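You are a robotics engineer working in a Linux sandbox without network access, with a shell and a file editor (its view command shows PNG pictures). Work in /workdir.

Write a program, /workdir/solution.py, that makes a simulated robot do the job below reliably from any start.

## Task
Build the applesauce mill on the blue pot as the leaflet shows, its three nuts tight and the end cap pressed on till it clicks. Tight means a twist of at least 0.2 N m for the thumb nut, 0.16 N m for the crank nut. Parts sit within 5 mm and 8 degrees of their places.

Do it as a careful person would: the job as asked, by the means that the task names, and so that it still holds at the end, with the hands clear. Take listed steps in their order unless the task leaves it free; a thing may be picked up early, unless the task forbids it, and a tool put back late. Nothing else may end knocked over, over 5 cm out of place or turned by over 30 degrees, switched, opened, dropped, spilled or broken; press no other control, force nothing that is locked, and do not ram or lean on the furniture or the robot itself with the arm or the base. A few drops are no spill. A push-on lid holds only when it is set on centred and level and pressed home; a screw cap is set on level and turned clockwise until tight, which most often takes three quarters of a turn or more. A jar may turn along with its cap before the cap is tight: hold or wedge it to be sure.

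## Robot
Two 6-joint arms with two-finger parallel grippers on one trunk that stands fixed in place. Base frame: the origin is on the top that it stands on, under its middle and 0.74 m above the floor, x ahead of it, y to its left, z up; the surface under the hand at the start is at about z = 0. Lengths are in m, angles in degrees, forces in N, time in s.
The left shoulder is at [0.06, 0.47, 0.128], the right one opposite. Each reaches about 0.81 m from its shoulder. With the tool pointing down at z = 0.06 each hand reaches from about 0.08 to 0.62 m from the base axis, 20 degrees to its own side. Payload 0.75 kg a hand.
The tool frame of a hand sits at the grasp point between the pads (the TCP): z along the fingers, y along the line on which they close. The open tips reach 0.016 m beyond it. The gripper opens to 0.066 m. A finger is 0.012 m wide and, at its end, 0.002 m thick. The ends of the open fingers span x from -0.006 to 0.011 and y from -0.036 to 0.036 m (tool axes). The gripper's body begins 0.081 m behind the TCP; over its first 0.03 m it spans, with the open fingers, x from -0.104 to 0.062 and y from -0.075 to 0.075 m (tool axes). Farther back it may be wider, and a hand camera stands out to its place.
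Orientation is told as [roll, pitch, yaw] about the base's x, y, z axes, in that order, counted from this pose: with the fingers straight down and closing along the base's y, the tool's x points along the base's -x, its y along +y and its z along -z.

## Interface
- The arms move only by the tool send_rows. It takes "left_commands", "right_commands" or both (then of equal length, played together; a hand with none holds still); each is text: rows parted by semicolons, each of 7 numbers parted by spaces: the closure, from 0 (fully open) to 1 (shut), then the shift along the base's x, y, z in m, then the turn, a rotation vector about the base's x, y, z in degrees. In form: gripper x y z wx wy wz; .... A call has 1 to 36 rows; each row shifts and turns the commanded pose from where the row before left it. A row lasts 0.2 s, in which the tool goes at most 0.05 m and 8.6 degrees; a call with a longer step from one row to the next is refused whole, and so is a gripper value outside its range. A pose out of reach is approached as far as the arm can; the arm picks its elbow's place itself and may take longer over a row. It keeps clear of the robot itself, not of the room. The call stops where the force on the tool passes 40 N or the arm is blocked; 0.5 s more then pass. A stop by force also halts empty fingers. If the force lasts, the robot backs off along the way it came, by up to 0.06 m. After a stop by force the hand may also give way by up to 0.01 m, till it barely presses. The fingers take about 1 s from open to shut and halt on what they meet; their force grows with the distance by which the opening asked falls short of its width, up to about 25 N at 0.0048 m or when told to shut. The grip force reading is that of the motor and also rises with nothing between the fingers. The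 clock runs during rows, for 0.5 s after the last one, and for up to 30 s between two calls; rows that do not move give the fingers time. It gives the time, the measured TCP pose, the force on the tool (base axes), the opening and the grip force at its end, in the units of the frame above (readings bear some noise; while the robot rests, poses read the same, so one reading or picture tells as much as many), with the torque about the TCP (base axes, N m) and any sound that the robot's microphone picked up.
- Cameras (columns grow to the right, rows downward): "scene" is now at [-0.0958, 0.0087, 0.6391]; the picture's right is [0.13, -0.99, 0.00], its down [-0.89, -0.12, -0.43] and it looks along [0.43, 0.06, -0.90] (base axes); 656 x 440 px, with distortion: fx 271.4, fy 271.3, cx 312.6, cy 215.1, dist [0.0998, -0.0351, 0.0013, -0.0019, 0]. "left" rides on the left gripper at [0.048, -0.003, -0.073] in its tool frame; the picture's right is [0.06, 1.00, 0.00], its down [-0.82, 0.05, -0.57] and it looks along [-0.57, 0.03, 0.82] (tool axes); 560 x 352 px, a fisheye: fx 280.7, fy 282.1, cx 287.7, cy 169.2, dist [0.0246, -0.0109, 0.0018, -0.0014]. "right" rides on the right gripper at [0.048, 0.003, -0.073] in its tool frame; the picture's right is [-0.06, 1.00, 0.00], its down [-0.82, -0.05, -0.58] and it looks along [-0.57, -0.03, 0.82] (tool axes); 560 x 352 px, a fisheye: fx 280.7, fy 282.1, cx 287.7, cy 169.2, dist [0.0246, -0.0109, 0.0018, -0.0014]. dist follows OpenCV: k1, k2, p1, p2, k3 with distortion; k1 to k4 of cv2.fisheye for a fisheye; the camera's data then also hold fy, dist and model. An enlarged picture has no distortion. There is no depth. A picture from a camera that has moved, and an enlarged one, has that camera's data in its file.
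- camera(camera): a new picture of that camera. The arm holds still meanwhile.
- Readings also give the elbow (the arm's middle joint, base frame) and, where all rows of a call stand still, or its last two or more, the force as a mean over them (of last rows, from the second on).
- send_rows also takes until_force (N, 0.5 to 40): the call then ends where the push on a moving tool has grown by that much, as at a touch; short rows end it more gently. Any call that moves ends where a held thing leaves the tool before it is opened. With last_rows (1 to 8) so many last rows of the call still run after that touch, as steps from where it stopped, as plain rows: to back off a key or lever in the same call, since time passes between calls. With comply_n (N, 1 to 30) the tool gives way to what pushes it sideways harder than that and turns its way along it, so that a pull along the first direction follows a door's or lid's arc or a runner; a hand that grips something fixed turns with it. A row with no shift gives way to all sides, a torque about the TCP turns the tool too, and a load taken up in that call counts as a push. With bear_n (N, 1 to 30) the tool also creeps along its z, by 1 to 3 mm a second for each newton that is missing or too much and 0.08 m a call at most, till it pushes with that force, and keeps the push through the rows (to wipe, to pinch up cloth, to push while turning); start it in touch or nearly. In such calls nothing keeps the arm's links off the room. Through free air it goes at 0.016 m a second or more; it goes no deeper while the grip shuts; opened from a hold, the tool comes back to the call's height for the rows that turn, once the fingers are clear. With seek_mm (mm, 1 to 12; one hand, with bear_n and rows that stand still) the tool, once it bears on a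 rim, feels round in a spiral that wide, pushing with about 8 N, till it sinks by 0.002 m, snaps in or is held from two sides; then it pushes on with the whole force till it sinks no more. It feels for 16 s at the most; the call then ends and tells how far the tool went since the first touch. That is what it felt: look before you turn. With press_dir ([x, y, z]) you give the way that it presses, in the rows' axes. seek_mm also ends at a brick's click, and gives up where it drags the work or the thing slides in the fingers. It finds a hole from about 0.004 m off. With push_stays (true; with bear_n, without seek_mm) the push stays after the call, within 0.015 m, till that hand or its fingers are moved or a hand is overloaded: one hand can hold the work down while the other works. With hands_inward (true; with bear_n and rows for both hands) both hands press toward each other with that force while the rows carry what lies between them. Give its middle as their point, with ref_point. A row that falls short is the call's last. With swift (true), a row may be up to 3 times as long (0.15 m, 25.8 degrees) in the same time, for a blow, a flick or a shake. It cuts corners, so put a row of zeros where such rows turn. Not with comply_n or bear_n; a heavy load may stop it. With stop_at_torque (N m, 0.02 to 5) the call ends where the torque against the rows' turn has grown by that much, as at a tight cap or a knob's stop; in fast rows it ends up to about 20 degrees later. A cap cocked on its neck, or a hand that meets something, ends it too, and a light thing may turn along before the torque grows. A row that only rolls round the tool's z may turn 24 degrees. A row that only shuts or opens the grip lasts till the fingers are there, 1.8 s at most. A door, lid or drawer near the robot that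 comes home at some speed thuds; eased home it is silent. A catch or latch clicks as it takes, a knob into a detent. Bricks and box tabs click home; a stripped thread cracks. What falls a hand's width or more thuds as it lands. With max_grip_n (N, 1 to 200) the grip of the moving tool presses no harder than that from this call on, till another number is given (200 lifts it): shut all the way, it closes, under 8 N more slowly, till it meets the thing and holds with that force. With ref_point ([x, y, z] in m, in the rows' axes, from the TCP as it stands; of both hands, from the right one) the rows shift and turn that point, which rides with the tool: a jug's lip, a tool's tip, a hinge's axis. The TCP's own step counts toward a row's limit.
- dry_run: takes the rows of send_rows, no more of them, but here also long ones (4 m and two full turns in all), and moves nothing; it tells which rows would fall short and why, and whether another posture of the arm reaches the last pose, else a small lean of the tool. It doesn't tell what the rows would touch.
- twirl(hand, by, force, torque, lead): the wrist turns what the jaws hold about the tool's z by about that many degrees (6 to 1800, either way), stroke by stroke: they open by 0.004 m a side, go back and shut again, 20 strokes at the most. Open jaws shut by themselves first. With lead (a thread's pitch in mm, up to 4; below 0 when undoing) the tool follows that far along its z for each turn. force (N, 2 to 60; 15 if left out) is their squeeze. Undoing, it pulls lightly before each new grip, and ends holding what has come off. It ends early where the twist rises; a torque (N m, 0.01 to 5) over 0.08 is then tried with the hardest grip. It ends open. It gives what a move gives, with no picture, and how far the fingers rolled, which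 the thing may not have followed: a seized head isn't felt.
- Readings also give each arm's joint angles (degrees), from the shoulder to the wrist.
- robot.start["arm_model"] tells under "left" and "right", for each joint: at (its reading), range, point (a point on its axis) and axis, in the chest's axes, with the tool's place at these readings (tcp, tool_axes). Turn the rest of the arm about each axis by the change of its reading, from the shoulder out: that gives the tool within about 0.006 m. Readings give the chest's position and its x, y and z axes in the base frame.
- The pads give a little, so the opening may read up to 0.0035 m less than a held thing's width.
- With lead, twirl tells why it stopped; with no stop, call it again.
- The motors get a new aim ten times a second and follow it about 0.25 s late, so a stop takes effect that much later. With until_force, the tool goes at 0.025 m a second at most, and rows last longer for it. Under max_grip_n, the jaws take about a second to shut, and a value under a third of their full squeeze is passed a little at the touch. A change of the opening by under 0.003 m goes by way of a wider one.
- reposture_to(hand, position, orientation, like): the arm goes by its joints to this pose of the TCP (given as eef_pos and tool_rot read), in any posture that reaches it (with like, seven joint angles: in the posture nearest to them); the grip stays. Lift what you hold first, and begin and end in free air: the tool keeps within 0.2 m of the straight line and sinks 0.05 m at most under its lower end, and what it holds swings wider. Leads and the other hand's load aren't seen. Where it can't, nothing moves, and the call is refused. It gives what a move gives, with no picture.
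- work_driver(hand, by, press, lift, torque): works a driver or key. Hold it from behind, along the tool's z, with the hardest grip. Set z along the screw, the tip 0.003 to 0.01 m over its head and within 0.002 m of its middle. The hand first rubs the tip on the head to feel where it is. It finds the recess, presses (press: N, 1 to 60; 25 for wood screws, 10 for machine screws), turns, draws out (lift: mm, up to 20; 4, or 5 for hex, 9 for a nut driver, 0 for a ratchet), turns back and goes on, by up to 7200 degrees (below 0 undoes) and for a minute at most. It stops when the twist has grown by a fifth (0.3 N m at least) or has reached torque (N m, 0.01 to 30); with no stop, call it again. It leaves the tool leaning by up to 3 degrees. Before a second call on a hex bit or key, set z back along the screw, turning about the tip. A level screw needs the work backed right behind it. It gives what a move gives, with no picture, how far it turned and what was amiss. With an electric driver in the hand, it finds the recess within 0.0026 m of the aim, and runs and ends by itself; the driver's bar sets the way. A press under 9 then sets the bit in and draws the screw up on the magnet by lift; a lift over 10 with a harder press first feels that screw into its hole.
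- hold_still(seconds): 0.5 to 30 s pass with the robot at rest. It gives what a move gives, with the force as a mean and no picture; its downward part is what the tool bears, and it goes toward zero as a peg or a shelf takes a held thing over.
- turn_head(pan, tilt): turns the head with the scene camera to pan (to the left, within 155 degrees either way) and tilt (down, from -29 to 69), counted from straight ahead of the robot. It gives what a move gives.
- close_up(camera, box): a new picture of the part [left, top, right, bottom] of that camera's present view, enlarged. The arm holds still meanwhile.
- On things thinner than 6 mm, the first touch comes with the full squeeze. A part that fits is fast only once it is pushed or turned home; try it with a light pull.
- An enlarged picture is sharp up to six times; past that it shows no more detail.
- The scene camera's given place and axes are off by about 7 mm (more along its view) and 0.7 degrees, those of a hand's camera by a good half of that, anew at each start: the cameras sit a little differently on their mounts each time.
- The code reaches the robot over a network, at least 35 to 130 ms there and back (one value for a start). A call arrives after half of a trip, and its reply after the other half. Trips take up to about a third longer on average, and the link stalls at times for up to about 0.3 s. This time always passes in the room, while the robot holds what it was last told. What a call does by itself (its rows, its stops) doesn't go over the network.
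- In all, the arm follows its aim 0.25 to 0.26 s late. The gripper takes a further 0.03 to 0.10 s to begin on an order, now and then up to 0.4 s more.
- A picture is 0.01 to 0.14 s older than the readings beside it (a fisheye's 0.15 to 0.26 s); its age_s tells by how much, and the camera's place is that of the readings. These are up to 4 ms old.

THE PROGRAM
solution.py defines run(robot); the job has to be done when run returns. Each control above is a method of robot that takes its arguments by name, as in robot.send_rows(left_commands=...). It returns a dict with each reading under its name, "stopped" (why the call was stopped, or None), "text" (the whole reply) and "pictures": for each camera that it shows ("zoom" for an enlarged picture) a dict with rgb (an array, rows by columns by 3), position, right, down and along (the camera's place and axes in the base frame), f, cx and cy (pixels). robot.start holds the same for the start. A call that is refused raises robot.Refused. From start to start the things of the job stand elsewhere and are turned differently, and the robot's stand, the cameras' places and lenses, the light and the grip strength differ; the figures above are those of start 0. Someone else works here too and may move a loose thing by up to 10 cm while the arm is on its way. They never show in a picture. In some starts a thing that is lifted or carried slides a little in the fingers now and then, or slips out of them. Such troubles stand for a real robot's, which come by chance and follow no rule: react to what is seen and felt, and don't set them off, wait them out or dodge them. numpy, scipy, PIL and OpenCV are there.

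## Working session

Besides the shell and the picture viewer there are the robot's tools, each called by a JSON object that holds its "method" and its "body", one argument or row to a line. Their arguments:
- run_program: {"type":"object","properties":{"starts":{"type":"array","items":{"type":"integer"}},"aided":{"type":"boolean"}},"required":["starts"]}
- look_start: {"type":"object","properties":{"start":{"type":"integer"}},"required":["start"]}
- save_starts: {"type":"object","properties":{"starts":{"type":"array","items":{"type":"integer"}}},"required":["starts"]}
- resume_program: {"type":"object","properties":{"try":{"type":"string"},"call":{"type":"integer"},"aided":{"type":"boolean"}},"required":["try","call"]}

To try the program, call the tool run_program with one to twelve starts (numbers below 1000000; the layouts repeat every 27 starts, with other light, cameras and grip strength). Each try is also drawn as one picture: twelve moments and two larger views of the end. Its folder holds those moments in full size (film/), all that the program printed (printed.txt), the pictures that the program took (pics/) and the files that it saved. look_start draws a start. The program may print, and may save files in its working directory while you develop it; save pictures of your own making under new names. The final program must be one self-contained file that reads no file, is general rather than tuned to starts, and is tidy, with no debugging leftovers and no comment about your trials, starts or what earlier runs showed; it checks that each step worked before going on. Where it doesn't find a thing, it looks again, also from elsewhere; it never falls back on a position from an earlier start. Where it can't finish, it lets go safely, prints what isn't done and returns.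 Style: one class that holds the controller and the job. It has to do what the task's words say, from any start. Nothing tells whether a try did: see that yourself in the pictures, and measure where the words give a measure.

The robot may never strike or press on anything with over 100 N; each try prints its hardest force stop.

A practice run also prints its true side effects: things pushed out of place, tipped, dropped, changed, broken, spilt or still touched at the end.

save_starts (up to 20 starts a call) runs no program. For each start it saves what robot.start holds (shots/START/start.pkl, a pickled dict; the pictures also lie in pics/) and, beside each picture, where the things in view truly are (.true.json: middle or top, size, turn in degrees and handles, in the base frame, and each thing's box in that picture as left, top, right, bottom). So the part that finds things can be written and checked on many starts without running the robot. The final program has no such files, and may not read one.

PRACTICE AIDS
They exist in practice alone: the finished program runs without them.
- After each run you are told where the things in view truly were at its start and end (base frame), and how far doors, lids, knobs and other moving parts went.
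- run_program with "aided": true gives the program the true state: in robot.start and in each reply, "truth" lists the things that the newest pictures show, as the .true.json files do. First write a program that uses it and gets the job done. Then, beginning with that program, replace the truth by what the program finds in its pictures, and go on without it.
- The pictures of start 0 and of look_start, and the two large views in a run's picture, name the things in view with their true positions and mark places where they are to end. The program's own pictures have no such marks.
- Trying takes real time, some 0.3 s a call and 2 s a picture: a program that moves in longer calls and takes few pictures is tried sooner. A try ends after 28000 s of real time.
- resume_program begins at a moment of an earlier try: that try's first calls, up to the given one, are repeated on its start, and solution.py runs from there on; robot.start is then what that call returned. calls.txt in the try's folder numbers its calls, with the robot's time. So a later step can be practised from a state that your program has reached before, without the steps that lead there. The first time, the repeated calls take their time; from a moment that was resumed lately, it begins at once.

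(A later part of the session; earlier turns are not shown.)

```bash
cd /workdir; cat src/50*.py; sed -n 272,390p src/60_job.py
```

```text
    # ---- Finding things on the table ----

    def miscolour(self, picture, name, T, careful=True):
        """A penalty for how unlike its own colour a thing would look at pose T in the camera's frame."""
        camera, points = picture['camera'], moved(T, self.skins[name][::len(self.skins[name]) // 200 + 1])
        if careful:
            points = points[self.in_sight(moved(self.where(camera), points), camera, but=[name])]
        pixels = self.project(picture, points)
        x, y = pixels[self.inside(picture, pixels)].astype(int).T
        if len(x) < 10:
            return 1
        if 'level' not in picture:
            picture['level'] = np.log(np.median(picture['rgb'][::8, ::8], (0, 1)) + 8).mean()
        red, green, blue = np.log(np.median(picture['rgb'][y, x], 0) + 8)
        usual, leeway = next(colour for names, colour in self.COLOURS.items() if name in names)
        tint = np.array([(red + green + blue) / 3 - picture['level'], red - green, blue - green])
        return 0.04 * max(0, norm((tint - usual) / leeway) ** 2 - 1)

    def table_view(self, picture, offset=(0, 0, 0)):
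        """The homography from a place on the table to the pixel of the point that lies at an offset from it."""
        lens = np.array([(picture['f'], 0, picture['cx']), (0, picture['f'], picture['cy']), (0, 0, 1)])
        return lens @ (inv(self.where(picture['camera'])) @ shift(*offset))[:3, [0, 1, 3]]

    def scan(self, picture, name):
        """Tries the model at all places on the table that an enlarged picture shows; gives the best, with scores."""
        camera, maps = self.where(picture['camera']), self.edge_maps(picture, 2).astype(np.float32)
        size = maps.shape[2] // 3, maps.shape[1] // 3
        onto_table = inv(self.table_view(picture)) @ np.diag([3, 3, 1])

        def place(x, y):
            point = onto_table @ (x, y, 1)
            return shift(*point[:2] / point[2])

        scores, stances = [], self.stances(name)
        for stance in stances:
            T = inv(camera) @ place(size[0] / 2, size[1] / 2) @ stance
            eye = inv(T)[:3, 3]
            points, tangents, lifted = self.outline(self.SHAPES[name], eye, np.ptp(self.skins[name], axis=0).max() / 14)
            seen = np.flatnonzero(~self.hidden(self.SHAPES[name], lifted, eye))
            seen = seen[::len(seen) // 70 + 1]
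            bins = self.traced(picture, T, points[seen], tangents[seen])[2]
            scores.append(sum(cv2.warpPerspective(maps[b], self.table_view(picture, point) @ onto_table, size,
                                                  borderValue=0.1, flags=cv2.INTER_NEAREST | cv2.WARP_INVERSE_MAP)
                              for b, point in zip(bins, moved(stance, points[seen]))) / len(seen))
        best, which = np.max(scores, 0), np.argmax(scores, 0)
        peaks = np.argwhere((best == cv2.dilate(best, np.ones((7, 7)))) & (best > 0.15))
        peaks = sorted(peaks, key=lambda peak: -best[tuple(peak)])[:40]
        poses = [(best[y, x], place(x, y) @ stances[which[y, x]]) for y, x in peaks]
        return [(score - self.miscolour(picture, name, inv(camera) @ T, False), T) for score, T in poses]

    def resting(self, name, angle):
        """A thing on the table, with its middle over the origin and its top leaning toward x by an angle."""
        T = pose((0, abs(angle), 0)) @ spin(90 * np.sign(angle) * (name == 'crank'))
        points = moved(T, self.skins[name])
        return shift(*-points.mean(0)[:2], -points[:, 2].min()) @ T if name in self.TOPPLED else T

    def stances(self, name):
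        """The poses in which a thing may rest over the origin. One that has gone astray may have fallen over."""
        turns = {'pot': range(0, 180, 12), 'bowl': range(0, 180, 9), 'paddle': range(0, 180, 12),
                 'bar': range(0, 180, 5), 'crank': range(0, 360, 10), 'holder': range(0, 90, 10),
                 'spindle': range(0, 90, 30)}
        ways = [(turn, 0) for turn in turns.get(name, [0])]
        if name in self.origin:
            step = {'spindle': 6, 'crank': 10}.get(name, 20)
            ways += itertools.product(range(0, 360, step), self.TOPPLED.get(name, ()))
        return [spin(turn) @ self.resting(name, angle) for turn, angle in ways]

    def vacant(self, name, T):
        """Whether a thing could rest at this pose, on the table and clear of all else. The spindle may lean on it."""
        points, (height, share) = moved(T, self.skins[name][::5]), (0.008, 0.05) if name == 'spindle' else (0.03, 0.15)
        low = [moved(self.where(other), self.skins[other]) for other in self.things() if other != name]
        low = np.vstack([np.zeros((1, 3)), *[p[p[:, 2] < height] for p in low]])
        on_table = (np.clip(points[:, :2], *self.TABLE) == points[:, :2]).all(1).mean() > 0.1
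        return on_table and (KDTree(low).query(points, distance_upper_bound=0.004)[0] < 1).mean() < share

    def forget(self, name):
        for other in [other for other in self.things() if name in self.chain(other)]:
            del self.local[other]

    def best_turn(self, picture, name, T, angles=range(0, 180, 3)):
        """The turn about its own axis with which a thing at pose T in the camera's frame matches the picture best."""
        def score(turn):
            pixels, _, bins, _ = self.traced(picture, T @ turn, *self.visible_outline(picture, name, T @ turn))
            x, y = np.round(pixels).astype(int).T
            return (self.edge_maps(picture, 2)[bins, y, x] - 0.2).sum(dtype=float)

        return max((spin(a) for a in angles), key=score)

    def claim(self, camera, name, guess):
        """Looks closely at a guess. If the thing is there, it is known from now on."""
        def attempt(T):
            turn = {'leaflet': 1.5, 'other leaflet': 1.5}.get(name, 7 if len(self.stances(name)) > 1 else 0)
            self.local[name] = T
            leeway = self.level(name, (4, 4, 0.2), (0.3, 0.3, turn)) + spread(1, 3) * self.toppled(name)
            self.add_frame(name, None, T, leeway)
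            return self.fit(picture, name, self.where(name, camera), self.doubt(name, camera))

        def merit(T):
            fit = attempt(T)
            return fit['quality'] - 0.05 * self.toppled(name) if fit else 0

        self.add_frame(name, None, guess, spread(0, 0))
        picture = self.take(camera, self.around(name, 0.025))
        found = picture and attempt(guess)
        if found and name in ('pot', 'bowl', 'paddle'):
            found = attempt(guess @ self.best_turn(picture, name, found['pose']))
        elif found and name in ('crank', 'spindle'):
            about_turn = pose((0, 0, 180), (0.06, 0, 0)) if name == 'crank' else pose((180, 0, 0), (0, 0, 0.109))
            slides = [shift(*guess[:2, 0 if name == 'crank' else 2] * d) for d in (0, -0.012, 0.012)]
            found = attempt(max([slide @ T for T in (guess, guess @ about_turn) for slide in slides], key=merit))
        elif found and name in self.origin and name in self.TOPPLED:
            found = attempt(max([self.middle(name) @ stance for stance in self.stances(name)], key=merit))
        least = min(0.5, 0.6 - self.vagueness(name)) + self.staleness(name, guess)
        if not (found and found['quality'] - self.miscolour(picture, name, found['pose']) > least
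                and self.vacant(name, self.where(camera) @ found['pose'])):
            self.forget(name)
            return False
        self.loosen(name, self.level(name, (30, 30, 0), 0) + spread(3, 1) * ('leaflet' in name))
        self.learn(name, camera, found['information'], found['pull'])
        if name == 'spindle':
            # It may lean on something, so its distance from the camera stays in doubt.
            ray = np.r_[0.02 * unit(self.where(camera, name)[:3, 3]), 0, 0, 0]
            self.loosen(name, np.outer(ray, ray) + self.level(name, 2, 5))
        elif name == 'holder' and 'spindle' not in self.local:
            self.expect_spindle()
        return True

    def expect_spindle(self):
        self.add_frame('spindle', 'holder', shift(z=0.005), spread((0.4, 0.4, 0.2), (0.7, 0.7, 5)))

    def search(self, pictures, names):
        """Finds those of the things that are not known yet and that the pictures show."""
        camera, least = pictures[0]['camera'], 0.2 - 0.05 * self.setbacks
        for name in [name for name in names if name not in self.local]:
            guesses = [(score - self.staleness(name, T), T) for p in pictures for score, T in self.scan(p, name)]
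            guesses = [guess for guess in guesses if guess[0] > least]
            tried = []
            for _, T in sorted(guesses, key=lambda g: (sum(norm(g[1][:2, 3] - p) < 0.015 for p in self.misses), -g[0])):
                if len(tried) == 3 + self.setbacks:
                    break
                points = moved(T, self.skins[name][::len(self.skins[name]) // 60 + 1])
                if (all(norm(points.mean(0) - middle) > 0.012 for middle in tried)
                        and self.in_sight(points, camera).mean() > 0.25 and self.vacant(name, T)):
                    tried.append(points.mean(0))
                    if self.claim(camera, name, T):
                        break

    def table_tiles(self):
        """Enlarged pictures of the whole table, always of the same parts of the view. Bare copies of them are kept."""
        corners = itertools.product(((-0.02, 0.33), (0.27, 0.75)), ((0.17, 0.62), (-0.19, 0.24), (-0.56, -0.12)))
        learnt = self.where('scene camera') @ inv(self.given_pose(self.lens['scene camera']))
        self.tiles = [self.take('scene camera', moved(learnt, list(itertools.product(x, y, [0])))) for x, y in corners]
        return [dict(tile) for tile in self.tiles]

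    def staleness(self, name, T):
        """A penalty for a small part at a new pose T, if that place still looks as it did before any work."""
        if name not in self.home or norm((T - self.home[name])[:2, 3]) < 0.015:
            return 0
        points = moved(T, self.skins[name][::len(self.skins[name]) // 60 + 1])
        points = points[self.in_sight(points, 'scene camera', but=[name])]
        same = np.zeros(len(points), bool)
        for first, tile in zip(self.first_tiles, self.tiles):
            pixels = self.project(tile, moved(inv(self.where('scene camera')), points))
            inside = self.inside(tile, pixels)
            x, y = pixels[inside].astype(int).T
            same[inside] |= norm(np.log((tile['smooth'][y, x] + 25) / (first['smooth'][y, x] + 25)), axis=1) < 0.12
        return 0.6 * max(0, same.sum() / (len(same) + 4) - 0.3)

    def chart_clutter(self, tiles):
        """Sharp edges on the table that no known thing explains are other people's things, of unknown height."""
        cell = np.array([(0, self.CELL, self.MAP_CORNER[0]), (self.CELL, 0, self.MAP_CORNER[1]), (0, 0, 1)])
        edges = np.zeros(self.MAP, np.float32)
        for tile in tiles:
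            tint = np.log(tile['smooth'] + 25)
            steps = norm(cv2.morphologyEx(tint, cv2.MORPH_GRADIENT, np.ones((4, 4))), axis=2)
            steps = cv2.warpPerspective(cv2.dilate(steps, np.ones((3, 3))), self.table_view(tile) @ cell,
                                        self.MAP[::-1], flags=cv2.WARP_INVERSE_MAP)
            edges = np.maximum(edges, steps)
        places = np.indices(self.MAP).reshape(2, -1).T * self.CELL + self.MAP_CORNER
        clutter = (edges > 0.3).ravel()
        for offset in 0.011 * np.array([(0, 0), (1, 1), (1, -1), (-1, 1), (-1, -1), (1, 0), (-1, 0), (0, 1), (0, -1)]):
            clutter[clutter] = self.in_sight(np.pad(places[clutter] + offset, ((0, 0), (0, 1))), 'scene camera')
        clutter = cv2.morphologyEx(clutter.reshape(self.MAP).astype(np.float32), cv2.MORPH_CLOSE, np.ones((9, 9)))
        clutter = cv2.dilate(cv2.medianBlur(clutter, 5), np.ones((5, 5))).astype(np.uint8)
        self.unknown = np.minimum(0.02 * cv2.distanceTransform(clutter, cv2.DIST_L2, 5), 0.08)
        # Behind the hindmost thing there may be a wall, and the robot keeps its arms well off its mast.
        self.wall = max(moved(self.where(name), self.skins[name])[:, 0].max() for name in self.things())
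        self.unknown[(norm(places - (-0.02, 0), axis=1) < 0.07).reshape(self.MAP)] = 0.3

    def viewpoint(self, places, hope):
        """The hand and the pose from which most of the hopeful places can be seen, and which of them those are."""
        relief, views = self.relief(), []
        for place in self.random.choice(places, 150, p=hope / hope.sum()):
            hand, tilt = self.HANDS[self.random.integers(2)], self.random.uniform(-10, 25)
            tool = self.tool_at(place, bearing(place - self.shoulder[hand]) + self.random.uniform(-100, 100), tilt)
            tool = tool @ shift(0.03, 0, -self.random.uniform(0.15, 0.28))
            strain = self.strain(hand, tool, self.WIDEST, 0, relief)
            if strain < 12:
                camera = tool @ self.local[hand + ' camera']
                x, y, z = moved(inv(camera), places).T
                seen = (abs(x) < 0.7 * z) & (-0.6 * z < y) & (y < -0.05 * z)
                seen[seen] = self.in_sight(places[seen], None, self.HANDS, camera[:3, 3])
                views.append((hope @ seen / (1 + strain / 30), hand, tool, seen))
        if not views:
            raise Mishap('no hand can look at the table')
        return max(views, key=lambda view: view[0])[1:]

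    def hunt(self, names, looks):
        """Looks for missing things with the hands' cameras, first in hidden places and where they were last."""
        (x0, y0), (x1, y1) = self.TABLE
        places = np.mgrid[x0 + 0.03:x1 - 0.02:0.015, y0 + 0.05:y1 - 0.02:0.015, 0.003:0.004].reshape(3, -1).T
        places = places[self.relief()[1][self.cells(places)] < 0]
        hope = np.where(self.in_sight(places, 'scene camera'), 0.03, 1)
        for name in set(names) & set(self.origin):
            hope[norm((places - self.origin[name][:3, 3])[:, :2], axis=1) < 0.13] *= 40
        for _ in range(looks):
            if all(name in self.local for name in names):
                break
            hand, tool, seen = self.viewpoint(places, hope)
            hope[seen] *= 0.02
            self.use(hand)
            self.open_to(hand, self.WIDEST)
            self.travel(hand, tool)
            camera = self.where(hand + ' camera')
            self.search([self.take(hand + ' camera', moved(camera, [(x - 0.36, -0.65, 1), (x + 0.36, 0.1, 1)]))
                         for x in (-0.5, 0, 0.5)], names)

    def lose(self, name):
        """Notes that a thing is not where it was believed to be."""
        name = 'holder' if self.parent[name] == 'holder' and name not in self.origin else name
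        self.origin[name] = self.where(name)
        self.misses.append(self.origin[name][:2, 3])
        self.forget(name)

    def review(self):
        """Looks whether the things on the table still stand where they were, and finds those that were moved."""
        tiles, camera = self.table_tiles(), 'scene camera'
        loose = [name for name in self.SOUGHT[2:] if name in self.local and not self.parent[name]]
        for name in [name for name in loose if name != 'pot' or self.mill() == ['pot']]:
            fits = [self.fit(tile, name, self.where(name, camera), self.doubt(name, camera)) for tile in tiles]
            if max((fit['quality'] for fit in fits if fit), default=1) < 0.45:
                before = dict(self.local), self.cov.copy()
                self.forget(name)
                self.search(tiles, [name])
                if name not in self.local:
                    self.local, self.cov = before

    def locate(self, name):
        """Finds a missing thing: near where it was last, anywhere on the table, or at last from close by."""
        if name == 'spindle' and 'holder' not in self.local:
            return self.locate('holder')
        self.park_both()
        tiles = self.table_tiles()
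        if name == 'spindle':
            self.expect_spindle()
            picture = self.take('scene camera', self.around(name, 0.04))
            on_top = [shift(x, y, 0.015) for x, y in itertools.product(np.arange(-0.024, 0.025, 0.008), repeat=2)]
            self.refind(picture, name, name, on_top, spread((3, 3, 0), (0, 0, 15)))
            if not self.measure(picture, name, roomy=True):
                self.forget(name)
        if name in self.origin and name not in self.local:
            corners = np.array(list(itertools.product((-0.13, 0.13), (-0.13, 0.13), [0])))
            picture = self.take('scene camera', corners + self.origin[name][:3, 3] * (1, 1, 0))
            if picture:
                self.search([picture], [name])
        self.search(tiles, [name])
        self.hunt([name], 12)
        if name not in self.local:
            raise Mishap(f'the {name} is nowhere to be seen')

    def survey(self):
        """Gets the arms out of the way and finds all that is on the table."""
        for hand in self.HANDS:
            self.reset_aim(hand)
            self.learn_mount(hand)
            self.park(hand)
        self.note(self.robot.turn_head(pan=0, tilt=57))
        self.lens['scene camera'] = self.take('scene camera')
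        self.add_frame('scene camera', None, self.given_pose(self.lens['scene camera']), spread((6, 6, 10), 0.7))
        self.search([self.take('scene camera', [(0.7, 2, 0.6), (0, -2, 0)])], self.SOUGHT[:2])
        tiles = self.table_tiles()
        self.search(tiles, self.SOUGHT[2:])
        self.chart_clutter(tiles)
        if not all(name in self.local for name in self.SOUGHT[2:]):
            self.hunt(self.SOUGHT[2:], 8)
            self.chart_clutter(tiles)
        self.first_tiles = self.tiles
        self.home = {name: self.where(name) for name in self.TOPPLED if name in self.local}
            self.follow(hand, self.line(self.where(hand), lift @ self.where(hand), 0.004), False, rest=1)
        raise Mishap(f'the {name} does not go onto its seat')

    def seats(self, name):
        """The poses on its base that a part may take."""
        part = self.PARTS[name]
        seat = shift(*np.multiply(part.seat, MM))
        if name == 'bowl':
            seat = seat @ spin(self.outward('pot') + 90 - self.heading('collar'))
        elif name == 'crank':
            seat = seat @ spin(90 * round((self.heading('paddle') - self.heading('spindle')) / 90))
        step = 15 if not part.period or name == 'spindle' else 90 if name == 'paddle' else 180
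        return [seat @ spin(a) for a in range(0, 360, step)]

    def choose_seat(self, name, base):
        """Takes that seat on a base which suits the way a part is held. Tells whether the hand can work there."""
        hand, relief, rise = self.parent[name], self.relief(), (self.PARTS[name].entry + 12) * MM
        strains = [self.strain(hand, self.where(base) @ seat @ self.where(hand, name), self.gap(name), rise, relief)
                   for seat in self.seats(name)]
        self.add_frame('seat', base, self.seats(name)[np.argmin(strains)], spread(0, 0))
        return min(strains) < np.inf

    def heading(self, name):
        return bearing(self.where(name)[:, 0])

    def outward(self, name):
        """The bearing of a thing from the left shoulder."""
        return bearing(self.where(name)[:3, 3] - self.shoulder['left'])

    def relay_spot(self, name):
        """A free place on the table that both hands reach, and the part's turn there."""
        heights, best = self.relief(but=[name])[0], []
        free, tall, known = (cv2.distanceTransform(mask.astype(np.uint8), cv2.DIST_L2, 5) * self.CELL
                             for mask in (heights < 0, heights < 0.06, self.unknown == 0))
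        for x, y, a in itertools.product(np.arange(0.08, 0.45, 0.015), np.arange(-0.2, 0.2, 0.015),
                                         range(0, self.PARTS[name].period or 1, 30)):
            place = pose((0, 0, a), (x, y, 0))
            cells = self.cells(moved(place, self.skins[name][::9]))
            reach = {hand: norm((place[:3, 3] - self.shoulder[hand])[:2]) for hand in self.HANDS}
            if free[cells].min() > 0.012:
                room = min(free[cells].min(), known[cells].min() + 0.01, 0.04)
                room += 0.3 * min(tall[self.cells(place[None, :3, 3])][0], 0.1)
                stretch = max(0, reach['left'] - 0.55) + 0.3 * max(0, reach['right'] - 0.55)
                best.append((room - stretch, len(best), place))
        return [place for _, _, place in sorted(best, reverse=True)]

    def set_down(self, hand, name, place):
        self.travel(hand, shift(z=0.025) @ place @ self.where(hand, name))
        self.look(hand + ' camera', name)
        for z in (0.006, -0.003):
            goal = shift(z=z) @ place @ self.where(hand, name)
            self.follow(hand, self.line(self.where(hand), goal, 0.005), z > 0, rest=1)
        self.release(hand, name, None)
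        place = stepped(place, step_between(place, self.where(name)) * (1, 1, 0, 0, 0, 1))
        self.add_frame(name, None, place, self.level(name, (2, 2, 0.2), (0.3, 0.3, 2)))

    def put_back(self, hand, name):
        """Sets a part down where the hand can, as upright as it can, and leaves it to be found afresh."""
        def strain(place):
            return self.strain(hand, place @ self.where(hand, name), self.gap(name), 0.03, relief)

        if name == 'spindle' and self.setbacks < 5 and self.choose_seat(name, 'holder'):
            self.insert(hand, name, self.PARTS[name].entry, 0)
            self.release(hand, name, 'holder')
            self.park(hand)
            return self.forget(name)
        places, relief, period = [self.origin[name]], self.relief(), self.PARTS[name].period
        if name != 'spindle':
            places = [place for place in places if place[2, 3] < 0.03 and self.vacant(name, place)]
            places += self.relay_spot(name)[:60:4]
            places = [place @ spin(a) for place in places for a in range(0, 360, period or 30)]
        for angle in (0, 8, -8, 16, -16, 24, -24, 36, -36):
            leaning = pose(angle * self.where(hand, name)[:3, 1])
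            leaning[2, 3] = -moved(leaning, self.skins[name])[:, 2].min()
            place = min((place @ leaning for place in places), key=strain)
            if strain(place) < np.inf:
                self.set_down(hand, name, place)
                self.park(hand)
                self.origin[name] = place
                return self.forget(name)
        raise Mishap(f'there is no place to set the {name} down')

    def relay(self, name, ends=None):
        """Puts a part down in the table's middle, where the left hand can take it on to one of the ends."""
        part, moves = self.PARTS[name], [(np.inf, None, None, None)]
        tilts, rise = np.add(self.TILTS, 5 * (self.setbacks % 3)), (part.entry + 12) * MM
        for place in self.relay_spot(name)[:40:4] if name != 'spindle' else ():
            places = [place @ spin(a) for a in range(0, 360, part.period or 15)]
            onward = self.best_move('left', name, [place], ends or places, rise, self.tilts(name)[:2])[0]
            moves += [(move[0] + onward, *move[1:]) for move in
                      (self.best_move(hand, name, [self.where(name)], places, 0.03, tilts) for hand in self.HANDS)]
        cost, hand, grasp, place = min(moves, key=lambda move: move[0])
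        if cost < np.inf:
            self.pick(hand, name, grasp)
            self.set_down(hand, name, place)

    def stand_up(self, name):
        """Sets a part that has fallen over upright, or first lays it down where a slanted hand has more room."""
        def hindrance(place):
            return min([99] + [self.strain(hand, tool, self.gap(name), 0.03, relief)
                               for hand in self.HANDS for tool in place @ slanted if abs(tool[2, 1]) < 0.13])

        tilts = (47, -42, 60, 75, -75, 90, -90, 105, -105, 120, -120, 135, -135)
        spots = [pose((0, 0, turn), spot[:3, 3]) for spot in self.relay_spot(name)[:90:9] for turn in range(0, 360, 20)]
        relief, slanted, moves = self.relief(but=[name]), [grasp for _, grasp in self.grasps(name, tilts[:2])], []
        for angle in (0, *self.TOPPLED.get(name, ()))[name == 'spindle':]:
            places = spots @ self.resting(name, angle)
            if angle:
                places = sorted(places, key=hindrance)[:30]
                places = [place for place in places if self.vacant(name, place)] or places
            cost, hand, grasp, place = min((self.best_move(hand, name, [self.where(name)], places, 0.03, tilts)
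                                            for hand in self.HANDS), key=lambda move: move[0])
            if cost < np.inf and not (moves and hindrance(place) > hindrance(self.where(name)) - 5):
                moves.append((cost + (hindrance(place) + 20 if angle else 0), hand, grasp, place))
            if cost < (np.inf if angle else 35):
                break
        if not moves:
            raise Mishap(f'no hand can set the {name} upright')
        _, hand, grasp, place = min(moves, key=lambda move: move[0])
```

```bash
cd /workdir; ls src; grep -n "def send" -B2 -A140 src/1*.py src/2*.py src/3*.py | cut -d- -f3- | head -190; grep -n "THREAD\|BOWL_DRAG\|CRANK_PLAY\|self.thread" src/*.py | cut -c1-170
```

```text
00_head.py
10_filter.py
20_vision.py
30_motion.py
40_plan.py
50_search.py
60_job.py
        return ' '.join(f'{v:.5f}' for v in (closure, *step))

src/30_motion.py:42:    def send(self, hand, aims, rest=2):
        """Leads the arm's aim through these postures, in rows of a permitted length."""
        steps = []
        for a, b in zip([self.aim[hand], *aims], aims):
            for count in itertools.count(1):
                tools = [self.links(hand, posture)[3] for posture in np.linspace(a, b, count + 1)]
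                pieces = [step_between(*pair) for pair in zip(tools, tools[1:])]
                if all(norm(piece[:3]) < 0.045 and norm(piece[3:]) < 8.4 for piece in pieces):
                    break
            steps += pieces
            self.aim[hand] = b
        return self.play(hand, steps + [np.zeros(6)] * rest)

    def roll(self, hand, angle, pace):
        """Turns the last joint alone, clockwise as seen from the wrist. Gives the torque against that."""
        count, axis = int(abs(angle) / pace) + 1, self.links(hand, self.aim[hand])[3][:3, 2]
        self.aim[hand] = self.aim[hand] + (0, 0, 0, 0, 0, angle)
        reply = self.play(hand, [np.r_[0, 0, 0, axis * angle / count]] * count)
        return -self.read[hand][:3, 2] @ reply[hand + '_ft_torque']

    def play(self, hand, steps):
        rows = [self.row(self.closure[hand], step) for step in steps]
        for first in range(0, len(rows), 36):
            reply = self.note(self.robot.send_rows(**{hand + '_commands': ';'.join(rows[first:first + 36])}))
            if reply['stopped']:
                if 'force' in reply['stopped'] or 'blocked' in reply['stopped']:
                    self.bumps.append(self.where(hand))
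                raise Mishap(f"the {hand} arm was stopped: {reply['stopped']}")
        return reply

    def follow(self, hand, tools, free=True, rest=2):
        """Takes the hand through these true poses, leading each joint by its play. Free moves teach the droop."""
        last, lead, aims = self.posture(hand, self.read[hand]), self.lead(hand), []
        for tool in tools:
            posture = np.minimum(self.posture(hand, self.as_read(hand, tool)), self.JOINT_STOPS)
            sag, play = self.slack(posture)
            lead = np.clip(lead + 4 * (posture - last), -play, play)
            aims.append(posture + self.droop[hand] + sag + lead)
            last = posture
        reply = self.send(hand, aims, rest)
        lead, play = self.lead(hand), self.slack(last)[1]
        if abs(lead).max() > 9:
            raise Mishap(f'the {hand} arm falls short of its goal')
        if free:
            self.droop[hand] += lead - np.clip(lead, -play, play)
        return reply
src/00_head.py:231:    CRANK_PLAY = 25
src/00_head.py:233:    BOWL_DRAG = 2
src/00_head.py:235:    THREAD = 6
src/00_head.py:285:        self.thread, self.clicked = dict.fromkeys(self.TORQUES, self.THREAD), False
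src/60_job.py:144:                rest = rest @ pose((0, np.interp(self.thread['crank nut'], (0, 2), (2.7, 9.5)), 0))
src/60_job.py:450:        self.insert(hand, name, height, self.THREAD if name in self.TORQUES else 2 * (name == 'bush'))
src/60_job.py:510:            return angle - 360 * (self.thread.get(handle, 0) > 0 and angle > tolerance + 5)
src/60_job.py:540:            near, line, tolerance = self.heading('bar'), self.heading('pot') + turn + self.BOWL_DRAG, 2.5
src/60_job.py:579:            self.grip_on_axis(name, 9 - 0.4 * self.thread[name], -150)
src/60_job.py:580:            height = min(self.thread[name], self.local[name][2, 3] / MM - part.seat[2] + 1.2)
src/60_job.py:582:            self.thread[name] = max(height - 300 / 360, 0)
src/60_job.py:591:                        self.thread[name] = 0
src/60_job.py:602:            self.roll('left', -self.CRANK_PLAY, 5)
```

```bash
cd /workdir; sed -n 86,130p src/30_motion.py; sed -n 205,240p src/00_head.py; grep -n "hold_still" runs/050_start392/calls.txt | head -3
```

```text
            self.droop[hand] += lead - np.clip(lead, -play, play)
        return reply
        'crank nut': [lathe((3.2, 0), (13.2, 0), (13.1, 15), (3.2, 15))],
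        'grip': [lathe((4.6, 0), (11.3, 0), (11.3, 8.8), (13.5, 19.8), (13.5, 28), (11, 31), (5.4, 31), (4.6, 30.3))],
        'cap': [lathe((0, 0), (9, 0), (9, 12.9), (6, 15.1), (4, 15.8), (0, 16))],
    }
    # The leaflet's steps, in their order.
    PARTS = {
        'collar': Part('pot', (0, 0, 73.5), 6, 0, (12,), 28.6),
        'bowl': Part('collar', (0, 0, 0), 18, 180, (55,), 3),
        'sieve': Part('bowl', (0, 0, 4), 10, 0, (11,), 19.8),
        'spindle': Part('sieve', (0, 0, 6), 16, 90, (72, 84), 10),
        'paddle': Part('spindle', (0, 0, -2), 111, 180, (30,), 28.6),
        'spring': Part('spindle', (0, 0, 38), 71, 0, (13,), 18),
        'washer': Part('spindle', (0, 0, 61), 48, 0, (5,), 26),
        'bar': Part('bowl', (0, 0, 80), 39, 180, (5.5,), 32),
        'first thumb nut': Part('bowl', (90, 0, 90), 11, 0, (7,), 24.5),
        'second thumb nut': Part('bowl', (-90, 0, 90), 11, 0, (7,), 24.5),
        'bush': Part('spindle', (0, 0, 70.5), 39, 0, (15,), 26),
        'crank': Part('spindle', (0, 0, 89), 20, 360, (5.5,), 15.6),
        'crank nut': Part('spindle', (0, 0, 98.6), 11, 0, (8,), 26.2),
        'grip': Part('crank', (60, 0, 9), 41, 0, (23,), 27),
        'cap': Part('crank', (60, 0, 41), 9, 0, (7,), 18),
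    }
    TORQUES = {'first thumb nut': 0.2, 'second thumb nut': 0.2, 'crank nut': 0.16}
    # The crank nut needs more to spare, since it also rubs on the crank.
    SPARE_TORQUES = {'first thumb nut': 0.07, 'second thumb nut': 0.07, 'crank nut': 0.14}
    # The turn back that brings the spindle's square to the middle of its play in the crank after tightening.
    CRANK_PLAY = 25
    # How far the tightening of the crank nut drags the bowl round, clockwise.
    BOWL_DRAG = 2
    # A nut starts so many mm, and as many turns, above its seat.
    THREAD = 6
    # The leans with which a part that has fallen over comes to rest.
    TOPPLED = {'spindle': (90, 102, 107), 'spring': (90,), 'first thumb nut': (90,), 'second thumb nut': (90,),
               'bush': (62, 90, 180), 'crank': (92, -92), 'crank nut': (90,), 'grip': (84,), 'cap': (90,)}
    # What is looked for, the plainest things first.
    SOUGHT = ('leaflet', 'other leaflet', 'bowl', 'pot', 'collar', 'sieve', 'bar', 'paddle', 'holder',
846:846 1169.7 s hold_still
869:869 1193.9 s hold_still
891:891 1216.9 s hold_still
```

```bash
cd /workdir; sed -n 1,40p src/30_motion.py; grep -n "def regain" -A32 src/20_vision.py; cat ed.py
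```

```text
    # ---- Motion ----

    @staticmethod
    def reading(reply, hand):
        turn = Rotation.from_euler('xyz', reply[hand + '_tool_rot'], degrees=True).as_rotvec(degrees=True)
        return pose(turn, reply[hand + '_eef_pos']) @ pose((0, 180, 0))

    def note(self, reply):
        for hand in self.HANDS:
            self.track(hand, self.reading(reply, hand))
            self.opening[hand], self.joints[hand] = reply[hand + '_opening'], reply[hand + '_joint angles']
        heard = str(reply.get('heard'))
        self.clicked = (self.clicked or 'snap' in heard or 'click' in heard) and 'pop' not in heard
        return reply

    def reset_aim(self, hand):
        """Gives the arm its aim outright, so that it is known exactly; rows only ever change it."""
        tool = self.links(hand, self.aim[hand])[3]
        turn = Rotation.from_matrix((tool @ self.DOWN)[:3, :3]).as_euler('xyz', degrees=True)
        self.note(self.robot.reposture_to(hand=hand, position=tool[:3, 3].tolist(), orientation=turn.tolist(),
                                          like=self.joints[hand]))

    def slack(self, posture):
        """How far each joint's aim has to lead against gravity, and how much farther till friction lets it follow."""
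        reach = np.sin(np.radians(np.cumsum(posture[[1, 2, 4]]))) @ (self.UPPER_ARM, self.FOREARM, self.WRIST / 3)
        return (np.array([0, 0.28 - 3.4 * reach, -0.4, 0, 0, 0]),
                np.array([0.16, 0.25 + 1.6 * reach, 0.4, 0.12, 0.15, 0.1]))

    def lead(self, hand):
        """How far each joint's aim is ahead of the joint; beyond the joint's play, this tells of a contact."""
        posture = self.posture(hand, self.read[hand])
        return self.aim[hand] - self.droop[hand] - self.slack(posture)[0] - posture

    def relax(self, hand):
        self.send(hand, [self.aim[hand] - self.lead(hand)], rest=1)

    @staticmethod
    def row(closure, step):
        return ' '.join(f'{v:.5f}' for v in (closure, *step))
318:    def regain(self, camera, name):
319-        """Looks for a part that has slid or swung a long way in the fingers. Tells whether it is still there."""
320-        picture, pads = self.take(camera, self.around(name, 0.02)), inv(self.local[name]) @ shift(*self.PAD)
321-        slips = [shift(z=-drop * MM) @ pads @ pose((0, swing, 0)) @ inv(pads)
322-                 for drop, swing in itertools.product(range(0, 36, 7), range(-60, 61, 15))]
323-        self.refind(picture, name, name, slips, self.leeway(name) + spread(0, (0, 0, 15 * (name == 'spindle'))))
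324-        return self.measure(picture, name, roomy=True)
325-
326-    def look(self, camera, name, margin=0.012, landmarks=()):
327-        """Takes a picture of a thing and measures the landmarks and the thing in it. Tells which of them are there."""
328-        picture = self.take(camera, self.around(name, margin))
329-        names, there = [n for n in landmarks if n != name] + [name], {}
330-        for n in names:
331-            if picture and n in ('bar', 'crank') and n in self.mill():
332-                turns = [spin(a - self.PARTS[n].period / 2) for a in range(0, self.PARTS[n].period, 9)]
333-                self.refind(picture, n, self.parent[n], turns, spread((2, 2, 0), (0, 0, 4)))
334-            elif picture and n in ('bar', 'crank') and n == name:
335-                slides = [shift(x) for x in np.arange(-0.1, 0.101, 0.01)]
336-                self.refind(picture, n, n, slides, spread((5, 2, 0), (0, 0, 2)), poor=0.75)
337-            roomy = n == name or (n == 'crank' and name in ('grip', 'cap'))
338-            there[n] = picture and self.measure(picture, n, roomy)
339-        if there[name] is False and camera == f'{self.parent[name]} camera':
340-            there[name] = self.regain(camera, name)
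341-        if there[name] is False and camera != 'scene camera':
342-            # In a wider view, ribs and coils that the model lacks matter less.
343-            picture = self.take(camera, self.around(name, margin + 0.05))
344-            there[name] = bool(self.measure(picture, name, roomy=True, least=0.52))
345-        return there
def sub(f,a,b,n=1):
    f='/workdir/'+(f if f.endswith('.py') else __import__('glob').glob('/workdir/src/%s*.py'%f)[0][9:]); s=open(f).read(); assert s.count(a)>=1 and (n==0 or s.count(a)==n),(f,a,s.count(a)); open(f,'w').write(s.replace(a,b))
def method(f,name,new):
    """replace (or with new='' delete) a method"""
    import re,glob
    f=glob.glob('/workdir/src/%s*.py'%f)[0]; s=open(f).read()
    m=re.search(r'(    @staticmethod\n)?    def %s\(.*?(?=\n    (def |@|# ----)|\Z)'%name,s,re.S); assert m,name
    open(f,'w').write(s[:m.start()]+(new.strip('\n')+'\n' if new else '')+s[m.end()+(0 if new else 1):])
```

```bash
cd /workdir; ls runs/050_start398; cat py_.py; cat last.py
```

```text
calls.txt
film
film.png
pics
printed.txt
solution.py
from dev import *
import glob,re,sys
ims=[]
for d in sorted(glob.glob('runs/049_*')+glob.glob('runs/047_*')):
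    run=d[5:]; L=open(d+'/log.txt').read().split('\n')
    tr=[l for l in L if ' TRUE pot' in l]
    if not tr: continue
    pics=[int(l.split()[3]) for l in L if ' PIC ' in l and ' scene ' in l and re.search(r'pot[!*]* q',l)]
    if run.startswith('047'):
        k=int([l for l in L if 'SAVE revolve bar' in l][0].split()[0]); pics=[p for p in pics if p<=k][-1:]
        tr=[l for l in tr if int(l.split()[0])<=k]
    else:
        ks=[int(l.split()[0]) for l in L if 'RESULT' in l]; pics=[max(p for p in pics if p<=k) for k in ks[:2]]
    true=float(tr[-1].split('yaw ')[1].split()[0]); out=[]
    for p in pics:
        m=load(run,p); pic=m.pic; pic.pop('edges',None)
        for n in m.landmarks(): m.measure(pic,n)
        T=m.where('pot','scene camera'); e0=wrapped(m.heading('pot')-true,180); res=[]
        res.append('NEW %.1f'%(e0+bearing(m.best_turn(pic,'pot',T,(0,-5,5))[:,0])))
        def sc(a,slack=2):
            pixels,_,bins,_=m.traced(pic,T@spin(a),*m.visible_outline(pic,'pot',T@spin(a)))
            x,y=np.round(pixels).astype(int).T
            return (m.edge_maps(pic,slack)[bins,y,x]-0.2).sum(dtype=float)
        res.append('gain %.0f %.0f; %.0f %.0f'%(sc(-5)-sc(0),sc(5)-sc(0),sc(-5,1)-sc(0,1),sc(5,1)-sc(0,1)))
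        for slack in ():
            def score(a):
                pixels,_,bins,_=m.traced(pic,T@spin(a),*m.visible_outline(pic,'pot',T@spin(a)))
                x,y=np.round(pixels).astype(int).T
                return (m.edge_maps(pic,slack)[bins,y,x]-0.2).sum(dtype=float)
            def score2(a):
                pts,tg=m.visible_outline(pic,'pot',T@spin(a)); k=norm(pts[:,:2],axis=1)>.079
                if not k.any(): return 0
                pixels,_,bins,_=m.traced(pic,T@spin(a),pts[k],tg[k])
                x,y=np.round(pixels).astype(int).T
                return (m.edge_maps(pic,slack)[bins,y,x]-0.2).sum(dtype=float)
            res.append('%.1f/%.1f'%(e0+max(range(-12,13),key=score),e0+max(range(-12,13),key=score2)))
        out.append('%d est %.1f -> %s'%(p,e0,' '.join(res)))
        if abs(e0)>3: ims.append(cv2.resize(overlay(m,pic,[('pot',m.fit(pic,'pot',T,m.doubt('pot','scene camera')))],run),(656,440)))
    print(run,true,' | '.join(out),flush=True)
while len(ims)%2: ims.append(ims[0]*0)
cv2.imwrite('v/a.jpg',np.vstack([np.hstack(ims[i:i+2]) for i in range(0,len(ims),2)]))
import sys,glob,cv2,numpy as np
ims=[]
for d in sorted(glob.glob(f'runs/{sys.argv[1]}_*')):
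    p=sorted(glob.glob(d+'/pics/*.png'),key=lambda s:int(s.split('/')[-1].split('_')[0]))[-1]
    im=cv2.imread(p); s=min(400/im.shape[1],300/im.shape[0]); im=cv2.resize(im,None,fx=s,fy=s,interpolation=cv2.INTER_AREA)
    c=np.zeros((300,400,3),np.uint8); c[:im.shape[0],:im.shape[1]]=im
    cv2.putText(c,d.split('start')[-1]+' '+p.split('/')[-1],(4,16),0,0.5,(0,255,255),1); ims.append(c)
while len(ims)%4: ims.append(np.zeros((300,400,3),np.uint8))
cv2.imwrite('v/a.jpg',np.vstack([np.hstack(ims[i:i+4]) for i in range(0,len(ims),4)]))
```

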